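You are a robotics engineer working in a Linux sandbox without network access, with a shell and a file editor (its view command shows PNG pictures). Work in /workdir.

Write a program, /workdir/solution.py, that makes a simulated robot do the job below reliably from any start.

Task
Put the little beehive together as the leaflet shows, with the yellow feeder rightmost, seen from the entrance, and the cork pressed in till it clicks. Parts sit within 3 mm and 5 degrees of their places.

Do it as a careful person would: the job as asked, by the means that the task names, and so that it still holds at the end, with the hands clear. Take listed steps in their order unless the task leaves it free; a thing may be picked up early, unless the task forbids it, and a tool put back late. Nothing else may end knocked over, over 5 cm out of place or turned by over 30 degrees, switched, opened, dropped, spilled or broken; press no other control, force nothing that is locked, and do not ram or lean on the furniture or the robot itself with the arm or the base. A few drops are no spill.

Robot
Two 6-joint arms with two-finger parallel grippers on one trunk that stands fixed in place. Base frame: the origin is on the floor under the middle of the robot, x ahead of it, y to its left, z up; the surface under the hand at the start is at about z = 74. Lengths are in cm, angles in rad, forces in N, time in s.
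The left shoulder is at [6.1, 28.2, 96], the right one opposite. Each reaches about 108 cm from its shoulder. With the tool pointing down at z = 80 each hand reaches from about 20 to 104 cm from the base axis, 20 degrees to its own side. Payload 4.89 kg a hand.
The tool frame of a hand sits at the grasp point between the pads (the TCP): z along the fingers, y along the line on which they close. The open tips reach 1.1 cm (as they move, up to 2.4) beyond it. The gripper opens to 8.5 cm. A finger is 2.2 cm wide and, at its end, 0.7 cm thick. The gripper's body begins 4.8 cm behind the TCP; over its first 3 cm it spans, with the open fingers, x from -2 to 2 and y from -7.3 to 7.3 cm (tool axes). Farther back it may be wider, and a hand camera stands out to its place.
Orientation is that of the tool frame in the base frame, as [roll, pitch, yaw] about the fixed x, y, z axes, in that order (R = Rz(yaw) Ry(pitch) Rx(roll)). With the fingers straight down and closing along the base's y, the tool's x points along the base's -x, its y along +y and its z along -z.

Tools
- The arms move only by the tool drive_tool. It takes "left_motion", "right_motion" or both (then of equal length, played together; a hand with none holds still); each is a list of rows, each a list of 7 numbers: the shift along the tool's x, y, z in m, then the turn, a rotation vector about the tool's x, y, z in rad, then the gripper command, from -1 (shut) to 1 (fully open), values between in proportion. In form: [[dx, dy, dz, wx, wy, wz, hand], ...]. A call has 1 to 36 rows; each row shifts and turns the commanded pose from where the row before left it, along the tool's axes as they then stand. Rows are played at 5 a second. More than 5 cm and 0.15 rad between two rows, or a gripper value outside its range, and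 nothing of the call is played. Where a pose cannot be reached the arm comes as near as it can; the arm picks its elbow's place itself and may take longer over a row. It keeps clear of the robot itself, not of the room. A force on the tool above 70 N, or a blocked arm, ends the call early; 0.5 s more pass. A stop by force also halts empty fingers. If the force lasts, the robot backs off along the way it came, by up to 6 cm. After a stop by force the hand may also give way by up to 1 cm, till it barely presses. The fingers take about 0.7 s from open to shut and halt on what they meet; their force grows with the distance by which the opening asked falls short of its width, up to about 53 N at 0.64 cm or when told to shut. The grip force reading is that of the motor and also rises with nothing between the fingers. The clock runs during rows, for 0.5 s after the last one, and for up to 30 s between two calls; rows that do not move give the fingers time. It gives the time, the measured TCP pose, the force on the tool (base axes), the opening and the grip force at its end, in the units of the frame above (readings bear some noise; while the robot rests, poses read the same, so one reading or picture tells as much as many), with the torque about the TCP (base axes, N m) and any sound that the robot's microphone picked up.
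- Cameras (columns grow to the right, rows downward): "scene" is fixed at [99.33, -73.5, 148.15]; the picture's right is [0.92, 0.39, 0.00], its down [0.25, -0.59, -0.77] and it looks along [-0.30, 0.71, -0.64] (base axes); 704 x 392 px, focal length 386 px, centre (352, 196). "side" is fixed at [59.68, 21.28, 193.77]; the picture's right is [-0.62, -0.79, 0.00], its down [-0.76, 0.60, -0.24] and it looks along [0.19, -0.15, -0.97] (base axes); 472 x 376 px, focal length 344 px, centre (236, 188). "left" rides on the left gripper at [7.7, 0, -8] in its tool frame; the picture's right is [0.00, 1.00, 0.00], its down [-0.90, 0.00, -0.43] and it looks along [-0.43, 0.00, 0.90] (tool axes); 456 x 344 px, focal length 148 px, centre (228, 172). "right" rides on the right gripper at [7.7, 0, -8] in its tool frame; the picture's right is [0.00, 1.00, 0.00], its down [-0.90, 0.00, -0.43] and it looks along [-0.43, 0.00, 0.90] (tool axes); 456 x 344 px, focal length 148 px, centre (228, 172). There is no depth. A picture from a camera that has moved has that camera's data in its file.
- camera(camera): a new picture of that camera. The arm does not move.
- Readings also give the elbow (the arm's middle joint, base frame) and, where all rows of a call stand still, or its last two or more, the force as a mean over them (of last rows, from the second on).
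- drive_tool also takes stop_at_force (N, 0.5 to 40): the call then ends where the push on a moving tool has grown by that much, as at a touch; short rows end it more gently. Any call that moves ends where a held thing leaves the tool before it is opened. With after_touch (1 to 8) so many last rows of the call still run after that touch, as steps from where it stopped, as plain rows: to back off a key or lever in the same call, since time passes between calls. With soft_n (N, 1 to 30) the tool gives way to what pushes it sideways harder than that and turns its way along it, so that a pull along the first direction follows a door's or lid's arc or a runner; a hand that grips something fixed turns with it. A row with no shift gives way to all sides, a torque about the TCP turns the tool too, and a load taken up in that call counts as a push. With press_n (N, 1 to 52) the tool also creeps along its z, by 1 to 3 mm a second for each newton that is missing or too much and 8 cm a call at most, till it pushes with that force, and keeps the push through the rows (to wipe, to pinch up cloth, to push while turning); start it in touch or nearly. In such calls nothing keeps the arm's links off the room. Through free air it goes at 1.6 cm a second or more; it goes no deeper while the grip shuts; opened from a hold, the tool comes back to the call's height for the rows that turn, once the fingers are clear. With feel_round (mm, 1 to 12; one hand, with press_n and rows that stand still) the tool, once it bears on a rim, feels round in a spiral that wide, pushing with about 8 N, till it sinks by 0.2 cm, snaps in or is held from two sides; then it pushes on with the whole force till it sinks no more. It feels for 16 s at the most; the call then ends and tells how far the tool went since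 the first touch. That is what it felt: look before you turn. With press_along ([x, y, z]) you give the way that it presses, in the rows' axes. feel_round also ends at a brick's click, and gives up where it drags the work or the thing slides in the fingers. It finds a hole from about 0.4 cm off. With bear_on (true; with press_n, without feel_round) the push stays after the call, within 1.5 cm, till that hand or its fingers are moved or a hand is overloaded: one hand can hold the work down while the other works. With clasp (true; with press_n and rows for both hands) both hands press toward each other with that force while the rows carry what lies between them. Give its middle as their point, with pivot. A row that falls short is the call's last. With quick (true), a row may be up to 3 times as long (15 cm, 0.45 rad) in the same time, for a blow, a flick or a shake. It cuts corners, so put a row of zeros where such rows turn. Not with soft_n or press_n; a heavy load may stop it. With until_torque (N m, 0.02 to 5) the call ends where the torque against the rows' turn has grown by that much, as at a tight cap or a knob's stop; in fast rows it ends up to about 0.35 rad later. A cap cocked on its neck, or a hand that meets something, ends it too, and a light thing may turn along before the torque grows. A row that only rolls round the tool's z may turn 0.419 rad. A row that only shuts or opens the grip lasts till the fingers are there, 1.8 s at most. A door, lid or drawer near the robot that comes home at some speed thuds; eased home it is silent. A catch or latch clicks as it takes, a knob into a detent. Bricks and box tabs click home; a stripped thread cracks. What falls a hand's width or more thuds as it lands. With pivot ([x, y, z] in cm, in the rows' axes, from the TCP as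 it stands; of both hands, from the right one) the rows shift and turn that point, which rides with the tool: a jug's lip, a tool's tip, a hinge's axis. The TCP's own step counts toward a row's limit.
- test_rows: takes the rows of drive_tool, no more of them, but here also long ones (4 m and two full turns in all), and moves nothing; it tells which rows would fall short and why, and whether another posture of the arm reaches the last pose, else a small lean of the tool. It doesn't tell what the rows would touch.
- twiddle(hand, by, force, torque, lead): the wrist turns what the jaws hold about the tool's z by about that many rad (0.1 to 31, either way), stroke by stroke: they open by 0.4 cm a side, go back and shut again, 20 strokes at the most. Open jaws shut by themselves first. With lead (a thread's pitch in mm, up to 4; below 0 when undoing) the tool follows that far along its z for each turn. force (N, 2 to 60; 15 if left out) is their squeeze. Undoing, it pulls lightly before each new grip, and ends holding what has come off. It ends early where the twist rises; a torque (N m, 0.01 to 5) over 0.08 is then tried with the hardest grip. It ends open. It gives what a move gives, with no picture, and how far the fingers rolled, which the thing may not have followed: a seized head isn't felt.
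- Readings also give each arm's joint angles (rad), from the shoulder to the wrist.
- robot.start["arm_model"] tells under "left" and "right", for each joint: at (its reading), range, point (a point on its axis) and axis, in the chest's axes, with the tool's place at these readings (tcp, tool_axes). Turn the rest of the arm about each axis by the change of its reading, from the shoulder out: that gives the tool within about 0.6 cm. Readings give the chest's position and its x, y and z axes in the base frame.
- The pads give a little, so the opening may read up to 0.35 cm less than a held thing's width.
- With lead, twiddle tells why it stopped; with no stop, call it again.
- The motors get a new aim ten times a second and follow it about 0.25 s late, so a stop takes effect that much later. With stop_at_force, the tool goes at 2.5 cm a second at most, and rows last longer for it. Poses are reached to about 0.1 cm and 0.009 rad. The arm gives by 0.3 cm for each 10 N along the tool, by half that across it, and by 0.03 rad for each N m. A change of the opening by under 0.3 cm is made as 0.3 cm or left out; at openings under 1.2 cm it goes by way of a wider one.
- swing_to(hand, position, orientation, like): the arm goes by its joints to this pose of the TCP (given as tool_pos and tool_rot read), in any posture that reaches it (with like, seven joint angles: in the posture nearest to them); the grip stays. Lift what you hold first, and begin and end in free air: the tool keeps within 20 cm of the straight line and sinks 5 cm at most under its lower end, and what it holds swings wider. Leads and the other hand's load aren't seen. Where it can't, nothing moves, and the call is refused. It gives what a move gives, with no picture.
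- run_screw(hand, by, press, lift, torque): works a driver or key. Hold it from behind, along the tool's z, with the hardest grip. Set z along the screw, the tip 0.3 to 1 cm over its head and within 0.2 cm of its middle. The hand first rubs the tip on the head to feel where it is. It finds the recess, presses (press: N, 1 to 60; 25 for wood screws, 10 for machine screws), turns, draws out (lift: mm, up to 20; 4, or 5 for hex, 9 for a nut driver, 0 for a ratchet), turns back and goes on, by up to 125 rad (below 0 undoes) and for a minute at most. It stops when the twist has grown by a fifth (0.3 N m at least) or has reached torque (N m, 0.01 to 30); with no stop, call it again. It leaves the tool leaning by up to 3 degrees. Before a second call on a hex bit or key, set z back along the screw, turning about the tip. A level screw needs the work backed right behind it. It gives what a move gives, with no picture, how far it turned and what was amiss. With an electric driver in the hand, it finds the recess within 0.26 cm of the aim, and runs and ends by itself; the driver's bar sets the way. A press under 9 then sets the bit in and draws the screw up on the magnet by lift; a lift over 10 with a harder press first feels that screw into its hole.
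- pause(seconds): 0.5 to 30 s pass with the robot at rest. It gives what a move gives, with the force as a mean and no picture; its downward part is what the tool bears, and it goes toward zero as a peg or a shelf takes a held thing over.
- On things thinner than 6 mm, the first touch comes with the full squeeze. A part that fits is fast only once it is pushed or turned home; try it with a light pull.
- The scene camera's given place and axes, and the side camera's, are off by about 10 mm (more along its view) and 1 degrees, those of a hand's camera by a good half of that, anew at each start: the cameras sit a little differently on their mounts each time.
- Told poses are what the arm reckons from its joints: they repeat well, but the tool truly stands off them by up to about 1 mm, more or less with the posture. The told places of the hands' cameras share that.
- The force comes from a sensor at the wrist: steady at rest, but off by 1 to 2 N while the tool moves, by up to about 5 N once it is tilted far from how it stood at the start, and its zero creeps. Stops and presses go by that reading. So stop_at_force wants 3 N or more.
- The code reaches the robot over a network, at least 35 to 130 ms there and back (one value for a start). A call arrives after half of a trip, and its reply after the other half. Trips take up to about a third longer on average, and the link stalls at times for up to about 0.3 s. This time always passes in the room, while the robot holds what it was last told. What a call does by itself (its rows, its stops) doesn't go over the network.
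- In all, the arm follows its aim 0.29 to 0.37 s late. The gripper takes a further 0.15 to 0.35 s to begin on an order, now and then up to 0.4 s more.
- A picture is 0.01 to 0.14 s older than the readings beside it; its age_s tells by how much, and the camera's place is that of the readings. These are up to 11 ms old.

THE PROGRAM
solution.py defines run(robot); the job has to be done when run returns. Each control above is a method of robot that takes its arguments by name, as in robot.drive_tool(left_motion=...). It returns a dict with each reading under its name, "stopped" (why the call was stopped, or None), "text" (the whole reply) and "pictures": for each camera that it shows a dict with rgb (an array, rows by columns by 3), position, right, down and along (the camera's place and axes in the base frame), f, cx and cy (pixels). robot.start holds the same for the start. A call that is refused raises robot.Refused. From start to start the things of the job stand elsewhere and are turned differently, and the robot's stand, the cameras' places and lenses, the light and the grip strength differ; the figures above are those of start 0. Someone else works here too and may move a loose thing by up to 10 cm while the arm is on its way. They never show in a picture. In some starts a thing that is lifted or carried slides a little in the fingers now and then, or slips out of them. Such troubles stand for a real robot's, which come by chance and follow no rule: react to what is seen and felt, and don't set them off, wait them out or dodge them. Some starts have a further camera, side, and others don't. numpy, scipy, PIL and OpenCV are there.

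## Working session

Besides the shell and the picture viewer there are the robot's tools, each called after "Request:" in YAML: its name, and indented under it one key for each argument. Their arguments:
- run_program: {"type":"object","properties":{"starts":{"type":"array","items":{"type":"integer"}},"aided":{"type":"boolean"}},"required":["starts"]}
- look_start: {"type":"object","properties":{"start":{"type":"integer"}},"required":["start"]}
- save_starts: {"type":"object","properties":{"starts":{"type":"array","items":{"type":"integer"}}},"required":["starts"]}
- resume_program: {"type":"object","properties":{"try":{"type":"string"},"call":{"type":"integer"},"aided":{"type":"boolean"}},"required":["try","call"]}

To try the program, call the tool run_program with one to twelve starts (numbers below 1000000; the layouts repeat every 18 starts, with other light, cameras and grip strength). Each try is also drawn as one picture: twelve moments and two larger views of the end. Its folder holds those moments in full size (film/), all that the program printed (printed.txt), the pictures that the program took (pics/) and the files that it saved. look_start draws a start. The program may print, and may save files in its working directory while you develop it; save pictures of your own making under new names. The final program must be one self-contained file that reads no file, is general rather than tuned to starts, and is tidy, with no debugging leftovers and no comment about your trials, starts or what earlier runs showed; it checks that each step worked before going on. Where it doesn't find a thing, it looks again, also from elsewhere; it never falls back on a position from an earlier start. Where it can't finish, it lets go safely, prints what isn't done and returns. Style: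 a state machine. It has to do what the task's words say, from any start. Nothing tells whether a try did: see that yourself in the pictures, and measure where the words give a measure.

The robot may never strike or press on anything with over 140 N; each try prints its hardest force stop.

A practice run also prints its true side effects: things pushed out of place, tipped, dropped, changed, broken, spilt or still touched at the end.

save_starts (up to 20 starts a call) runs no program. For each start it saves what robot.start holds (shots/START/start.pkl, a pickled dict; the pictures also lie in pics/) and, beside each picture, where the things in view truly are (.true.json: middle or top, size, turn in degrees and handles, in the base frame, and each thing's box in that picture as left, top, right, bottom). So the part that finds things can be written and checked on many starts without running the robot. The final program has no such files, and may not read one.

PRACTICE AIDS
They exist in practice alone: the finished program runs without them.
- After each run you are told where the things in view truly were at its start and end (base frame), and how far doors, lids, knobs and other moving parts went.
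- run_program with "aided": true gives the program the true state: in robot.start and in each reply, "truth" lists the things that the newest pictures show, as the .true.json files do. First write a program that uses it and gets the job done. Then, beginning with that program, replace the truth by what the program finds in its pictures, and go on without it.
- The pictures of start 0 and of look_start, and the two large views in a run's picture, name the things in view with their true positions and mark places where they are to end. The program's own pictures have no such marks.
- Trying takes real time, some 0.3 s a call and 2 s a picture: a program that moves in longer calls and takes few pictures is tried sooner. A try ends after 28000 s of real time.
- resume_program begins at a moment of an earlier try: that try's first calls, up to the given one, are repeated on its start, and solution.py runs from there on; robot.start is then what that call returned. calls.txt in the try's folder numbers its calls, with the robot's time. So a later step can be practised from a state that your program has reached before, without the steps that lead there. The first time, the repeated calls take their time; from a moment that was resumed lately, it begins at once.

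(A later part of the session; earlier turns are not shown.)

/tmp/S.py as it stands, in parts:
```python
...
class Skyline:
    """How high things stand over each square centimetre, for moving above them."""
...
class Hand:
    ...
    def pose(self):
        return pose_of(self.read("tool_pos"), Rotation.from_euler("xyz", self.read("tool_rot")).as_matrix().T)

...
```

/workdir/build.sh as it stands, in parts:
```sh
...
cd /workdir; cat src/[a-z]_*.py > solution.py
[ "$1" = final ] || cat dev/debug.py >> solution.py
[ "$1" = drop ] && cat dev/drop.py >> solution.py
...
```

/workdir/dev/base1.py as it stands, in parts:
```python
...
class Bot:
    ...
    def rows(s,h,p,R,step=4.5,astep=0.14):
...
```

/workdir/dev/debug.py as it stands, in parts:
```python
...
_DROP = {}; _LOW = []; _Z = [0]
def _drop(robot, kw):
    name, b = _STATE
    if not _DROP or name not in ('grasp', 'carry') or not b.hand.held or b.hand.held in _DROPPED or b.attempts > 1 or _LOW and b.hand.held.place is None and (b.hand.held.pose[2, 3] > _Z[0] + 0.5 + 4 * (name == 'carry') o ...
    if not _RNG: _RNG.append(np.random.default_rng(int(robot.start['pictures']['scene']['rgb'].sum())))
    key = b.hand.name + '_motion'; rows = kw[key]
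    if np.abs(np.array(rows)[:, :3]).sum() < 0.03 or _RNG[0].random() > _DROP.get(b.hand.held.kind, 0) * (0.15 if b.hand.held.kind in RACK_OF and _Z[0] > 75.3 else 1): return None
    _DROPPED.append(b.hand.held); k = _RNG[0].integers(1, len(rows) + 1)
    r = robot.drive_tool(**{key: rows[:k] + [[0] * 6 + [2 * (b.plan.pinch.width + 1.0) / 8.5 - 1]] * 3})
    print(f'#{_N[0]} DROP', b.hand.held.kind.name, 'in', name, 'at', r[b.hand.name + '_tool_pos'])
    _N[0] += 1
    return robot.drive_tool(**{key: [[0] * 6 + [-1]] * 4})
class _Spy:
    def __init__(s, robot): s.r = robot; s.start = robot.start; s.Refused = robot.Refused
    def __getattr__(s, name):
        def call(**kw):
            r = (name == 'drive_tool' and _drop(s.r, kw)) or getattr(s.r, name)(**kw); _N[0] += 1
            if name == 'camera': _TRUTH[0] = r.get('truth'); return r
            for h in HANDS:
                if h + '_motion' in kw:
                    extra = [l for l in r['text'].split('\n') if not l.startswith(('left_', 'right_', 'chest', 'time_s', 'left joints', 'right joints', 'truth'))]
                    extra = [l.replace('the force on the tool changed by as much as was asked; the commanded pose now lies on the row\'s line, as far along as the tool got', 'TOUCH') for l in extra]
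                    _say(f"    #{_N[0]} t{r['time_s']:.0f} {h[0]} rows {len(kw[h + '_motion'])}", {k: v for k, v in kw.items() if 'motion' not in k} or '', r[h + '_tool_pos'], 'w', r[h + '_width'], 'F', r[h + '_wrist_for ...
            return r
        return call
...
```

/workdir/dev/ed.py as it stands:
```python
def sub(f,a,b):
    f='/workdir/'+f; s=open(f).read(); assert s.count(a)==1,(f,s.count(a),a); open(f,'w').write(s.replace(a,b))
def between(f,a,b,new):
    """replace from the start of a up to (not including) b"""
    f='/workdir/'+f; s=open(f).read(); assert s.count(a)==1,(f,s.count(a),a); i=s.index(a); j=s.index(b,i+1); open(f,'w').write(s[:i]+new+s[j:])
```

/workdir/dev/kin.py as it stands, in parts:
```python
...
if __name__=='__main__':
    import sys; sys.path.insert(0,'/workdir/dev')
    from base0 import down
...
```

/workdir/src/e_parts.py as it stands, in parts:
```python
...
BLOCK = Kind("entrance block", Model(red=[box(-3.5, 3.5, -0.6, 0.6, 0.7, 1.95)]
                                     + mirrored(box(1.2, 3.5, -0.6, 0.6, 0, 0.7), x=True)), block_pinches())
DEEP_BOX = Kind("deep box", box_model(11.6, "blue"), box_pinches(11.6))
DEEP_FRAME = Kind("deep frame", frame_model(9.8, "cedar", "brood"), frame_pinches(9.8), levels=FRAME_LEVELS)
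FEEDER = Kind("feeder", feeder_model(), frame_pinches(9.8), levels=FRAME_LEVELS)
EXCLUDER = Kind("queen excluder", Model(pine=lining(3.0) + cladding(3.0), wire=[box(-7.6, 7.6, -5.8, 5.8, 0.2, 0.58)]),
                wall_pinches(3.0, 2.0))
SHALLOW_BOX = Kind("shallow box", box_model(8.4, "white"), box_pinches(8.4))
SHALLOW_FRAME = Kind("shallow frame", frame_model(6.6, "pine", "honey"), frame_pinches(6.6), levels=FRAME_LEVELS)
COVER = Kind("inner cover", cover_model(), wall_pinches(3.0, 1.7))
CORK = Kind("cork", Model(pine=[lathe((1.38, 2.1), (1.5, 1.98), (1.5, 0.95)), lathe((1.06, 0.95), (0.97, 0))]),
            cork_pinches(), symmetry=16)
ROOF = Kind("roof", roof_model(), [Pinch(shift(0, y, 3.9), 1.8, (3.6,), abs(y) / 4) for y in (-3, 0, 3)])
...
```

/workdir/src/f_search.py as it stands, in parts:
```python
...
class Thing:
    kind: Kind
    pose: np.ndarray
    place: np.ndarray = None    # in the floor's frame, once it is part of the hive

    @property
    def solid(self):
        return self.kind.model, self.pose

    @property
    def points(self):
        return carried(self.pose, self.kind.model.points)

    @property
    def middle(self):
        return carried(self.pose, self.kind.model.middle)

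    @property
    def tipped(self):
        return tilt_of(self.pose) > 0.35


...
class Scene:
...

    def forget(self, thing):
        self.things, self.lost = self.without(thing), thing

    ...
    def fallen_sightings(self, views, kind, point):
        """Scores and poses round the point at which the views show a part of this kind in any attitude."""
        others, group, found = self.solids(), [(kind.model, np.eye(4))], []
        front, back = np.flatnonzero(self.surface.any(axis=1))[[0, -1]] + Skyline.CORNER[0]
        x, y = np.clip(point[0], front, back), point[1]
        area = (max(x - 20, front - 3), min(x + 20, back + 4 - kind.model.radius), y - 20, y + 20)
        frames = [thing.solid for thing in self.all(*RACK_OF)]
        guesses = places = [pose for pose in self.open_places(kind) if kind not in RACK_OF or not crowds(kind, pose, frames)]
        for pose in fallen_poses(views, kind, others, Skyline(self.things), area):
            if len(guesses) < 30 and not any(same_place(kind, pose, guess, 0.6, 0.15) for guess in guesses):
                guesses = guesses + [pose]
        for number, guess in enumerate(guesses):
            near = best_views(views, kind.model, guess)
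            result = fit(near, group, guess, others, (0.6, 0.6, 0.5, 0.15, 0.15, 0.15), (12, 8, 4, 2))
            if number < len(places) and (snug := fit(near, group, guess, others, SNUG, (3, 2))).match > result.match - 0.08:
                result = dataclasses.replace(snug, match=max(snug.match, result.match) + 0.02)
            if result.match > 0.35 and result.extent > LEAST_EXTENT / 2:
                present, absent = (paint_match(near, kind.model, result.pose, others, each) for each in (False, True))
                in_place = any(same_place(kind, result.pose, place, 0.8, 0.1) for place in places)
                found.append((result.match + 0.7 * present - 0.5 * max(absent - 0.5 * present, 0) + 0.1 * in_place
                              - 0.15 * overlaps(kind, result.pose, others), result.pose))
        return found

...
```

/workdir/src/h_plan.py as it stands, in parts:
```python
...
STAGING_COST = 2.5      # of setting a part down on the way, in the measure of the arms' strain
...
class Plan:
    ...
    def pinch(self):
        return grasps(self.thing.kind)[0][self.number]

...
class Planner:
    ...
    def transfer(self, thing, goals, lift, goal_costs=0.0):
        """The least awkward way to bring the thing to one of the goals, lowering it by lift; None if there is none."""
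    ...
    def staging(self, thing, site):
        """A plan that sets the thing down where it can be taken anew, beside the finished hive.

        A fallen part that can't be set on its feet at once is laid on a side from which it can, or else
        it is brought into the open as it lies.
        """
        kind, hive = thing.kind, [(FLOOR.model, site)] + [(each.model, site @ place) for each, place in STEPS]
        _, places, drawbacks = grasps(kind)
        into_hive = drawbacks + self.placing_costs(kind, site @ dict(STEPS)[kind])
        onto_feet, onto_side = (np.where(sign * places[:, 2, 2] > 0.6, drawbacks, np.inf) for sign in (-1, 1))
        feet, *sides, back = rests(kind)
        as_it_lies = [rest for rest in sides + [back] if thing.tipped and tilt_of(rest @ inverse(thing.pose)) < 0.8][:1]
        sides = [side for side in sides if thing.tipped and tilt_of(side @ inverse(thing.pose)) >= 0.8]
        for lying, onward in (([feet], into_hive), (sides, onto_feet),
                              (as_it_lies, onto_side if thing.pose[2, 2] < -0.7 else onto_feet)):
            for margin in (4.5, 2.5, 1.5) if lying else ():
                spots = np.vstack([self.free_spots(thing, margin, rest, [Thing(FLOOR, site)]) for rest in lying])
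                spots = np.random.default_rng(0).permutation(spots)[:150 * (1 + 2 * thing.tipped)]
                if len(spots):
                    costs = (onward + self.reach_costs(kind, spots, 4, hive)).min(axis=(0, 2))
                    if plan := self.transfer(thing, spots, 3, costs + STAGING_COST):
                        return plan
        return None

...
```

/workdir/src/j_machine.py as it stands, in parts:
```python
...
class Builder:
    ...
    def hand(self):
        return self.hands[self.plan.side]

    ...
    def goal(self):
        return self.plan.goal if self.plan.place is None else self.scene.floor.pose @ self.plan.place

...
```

```bash
cd /workdir/dev && export OMP_NUM_THREADS=1 OPENBLAS_NUM_THREADS=1 && cat > /tmp/e4.py <<'E'
import sys; sys.path.insert(0,'/workdir/dev')
from ed import *
sub('src/h_plan.py','''        for lying, onward in (([feet], into_hive), (sides, onto_feet),
                              (as_it_lies, onto_side if thing.pose[2, 2] < -0.7 else onto_feet)):
''','''        for lying, onward in (([feet], into_hive), (as_it_lies, onto_feet), (sides, onto_feet), (as_it_lies, onto_side)):
''')
sub('src/h_plan.py','''        A fallen part that can't be set on its feet at once is laid on a side from which it can, or else
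        it is brought into the open as it lies.
''','''        A fallen part that can't be set on its feet at once is brought into the open as it lies, or onto
        another side, so that it can be then.
''')
sub('src/h_plan.py','''                    if plan := self.transfer(thing, spots, 3, costs + STAGING_COST):
''','''                    brink = 0.1 * np.maximum(self.scene.depth[0] + 10 - spots[:, 0, 3], 0)
                    if plan := self.transfer(thing, spots, 3, costs + brink + STAGING_COST):
''')
sub('src/f_search.py','''        front, back = np.flatnonzero(self.surface.any(axis=1))[[0, -1]] + Skyline.CORNER[0]
''','''        front, back = self.depth
''')
sub('src/f_search.py','''    def forget(self, thing):''','''    @property
    def depth(self):
        """The least and the greatest x of the known table top."""
        return np.flatnonzero(self.surface.any(axis=1))[[0, -1]] + Skyline.CORNER[0]

    def forget(self, thing):''')
between('dev/debug.py','def _drop(robot, kw):','class _Spy:','''_GO = [None, 0]
def _drop(robot, kw):
    name, b = _STATE
    if not _DROP or name not in ('grasp', 'carry', 'seat') or not b.hand.held or b.attempts > 1: return None
    if not _RNG: _RNG.append(np.random.default_rng(int(robot.start['pictures']['scene']['rgb'].sum())))
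    if _GO[0] is not b.plan:
        far = np.linalg.norm((b.goal - b.plan.thing.pose)[:2, 3]) + 2 * max(b.goal[2, 3] - 74, 0) + 12
        _GO[:] = b.plan, _RNG[0].uniform(3, min(far, 65)) if _RNG[0].random() < _DROP.get(b.hand.held.kind, 0) and b.hand.held not in _DROPPED else 1e9
    key = b.hand.name + '_motion'; rows = kw[key]; L = np.cumsum(100 * np.linalg.norm(np.array(rows)[:, :3], axis=1))
    if L[-1] < _GO[1]: _GO[1] -= L[-1]; return None
    _DROPPED.append(b.hand.held); k = min(int(np.argmax(L >= _GO[1])) + 1, 33); _GO[1] = 1e9
    r = robot.drive_tool(**{**kw, key: rows[:k] + [[0] * 6 + [2 * (b.plan.pinch.width + 1.0) / 8.5 - 1]] * 3})
    print(f'#{_N[0]} DROP', b.hand.held.kind.name, 'in', name, 'at', r[b.hand.name + '_tool_pos'])
    _N[0] += 1
    return robot.drive_tool(**{key: [[0] * 6 + [-1]] * 4})
''')
open('/workdir/dev/drop.py','w').write("_DROP.update({BLOCK: 0.25, DEEP_BOX: 0.12, DEEP_FRAME: 0.12, FEEDER: 0.15, EXCLUDER: 0.15, SHALLOW_BOX: 0.15, SHALLOW_FRAME: 0.15, COVER: 0.2, CORK: 0.3, ROOF: 0.2})\n")
E
python3 /tmp/e4.py && python3 s3.py 027_start84 && cd .. && ./build.sh drop; cp -r src /tmp/src_ctx9a
```

```text
027_start84 entrance block [78.51  8.75 76.25] [ 0.17 -0.99  0.01] near [('roof', 5.6), ('floor', -0.2)]
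   reach 62 links 60 room 23 [(0, 7.0, 5.0), (0, 1.95, 3.6), (0, 1.95, 3.6), (0, 1.95, 5.5), (0, 1.95, 3.3), (0, 1.95, 3.6)]
   plan (np.int64(1), 1.95, np.float64(12.0), array([ 92.  , -17.02,  74.6 ]), array([ 0., -1.,  0.])) 11
2388 solution.py
```

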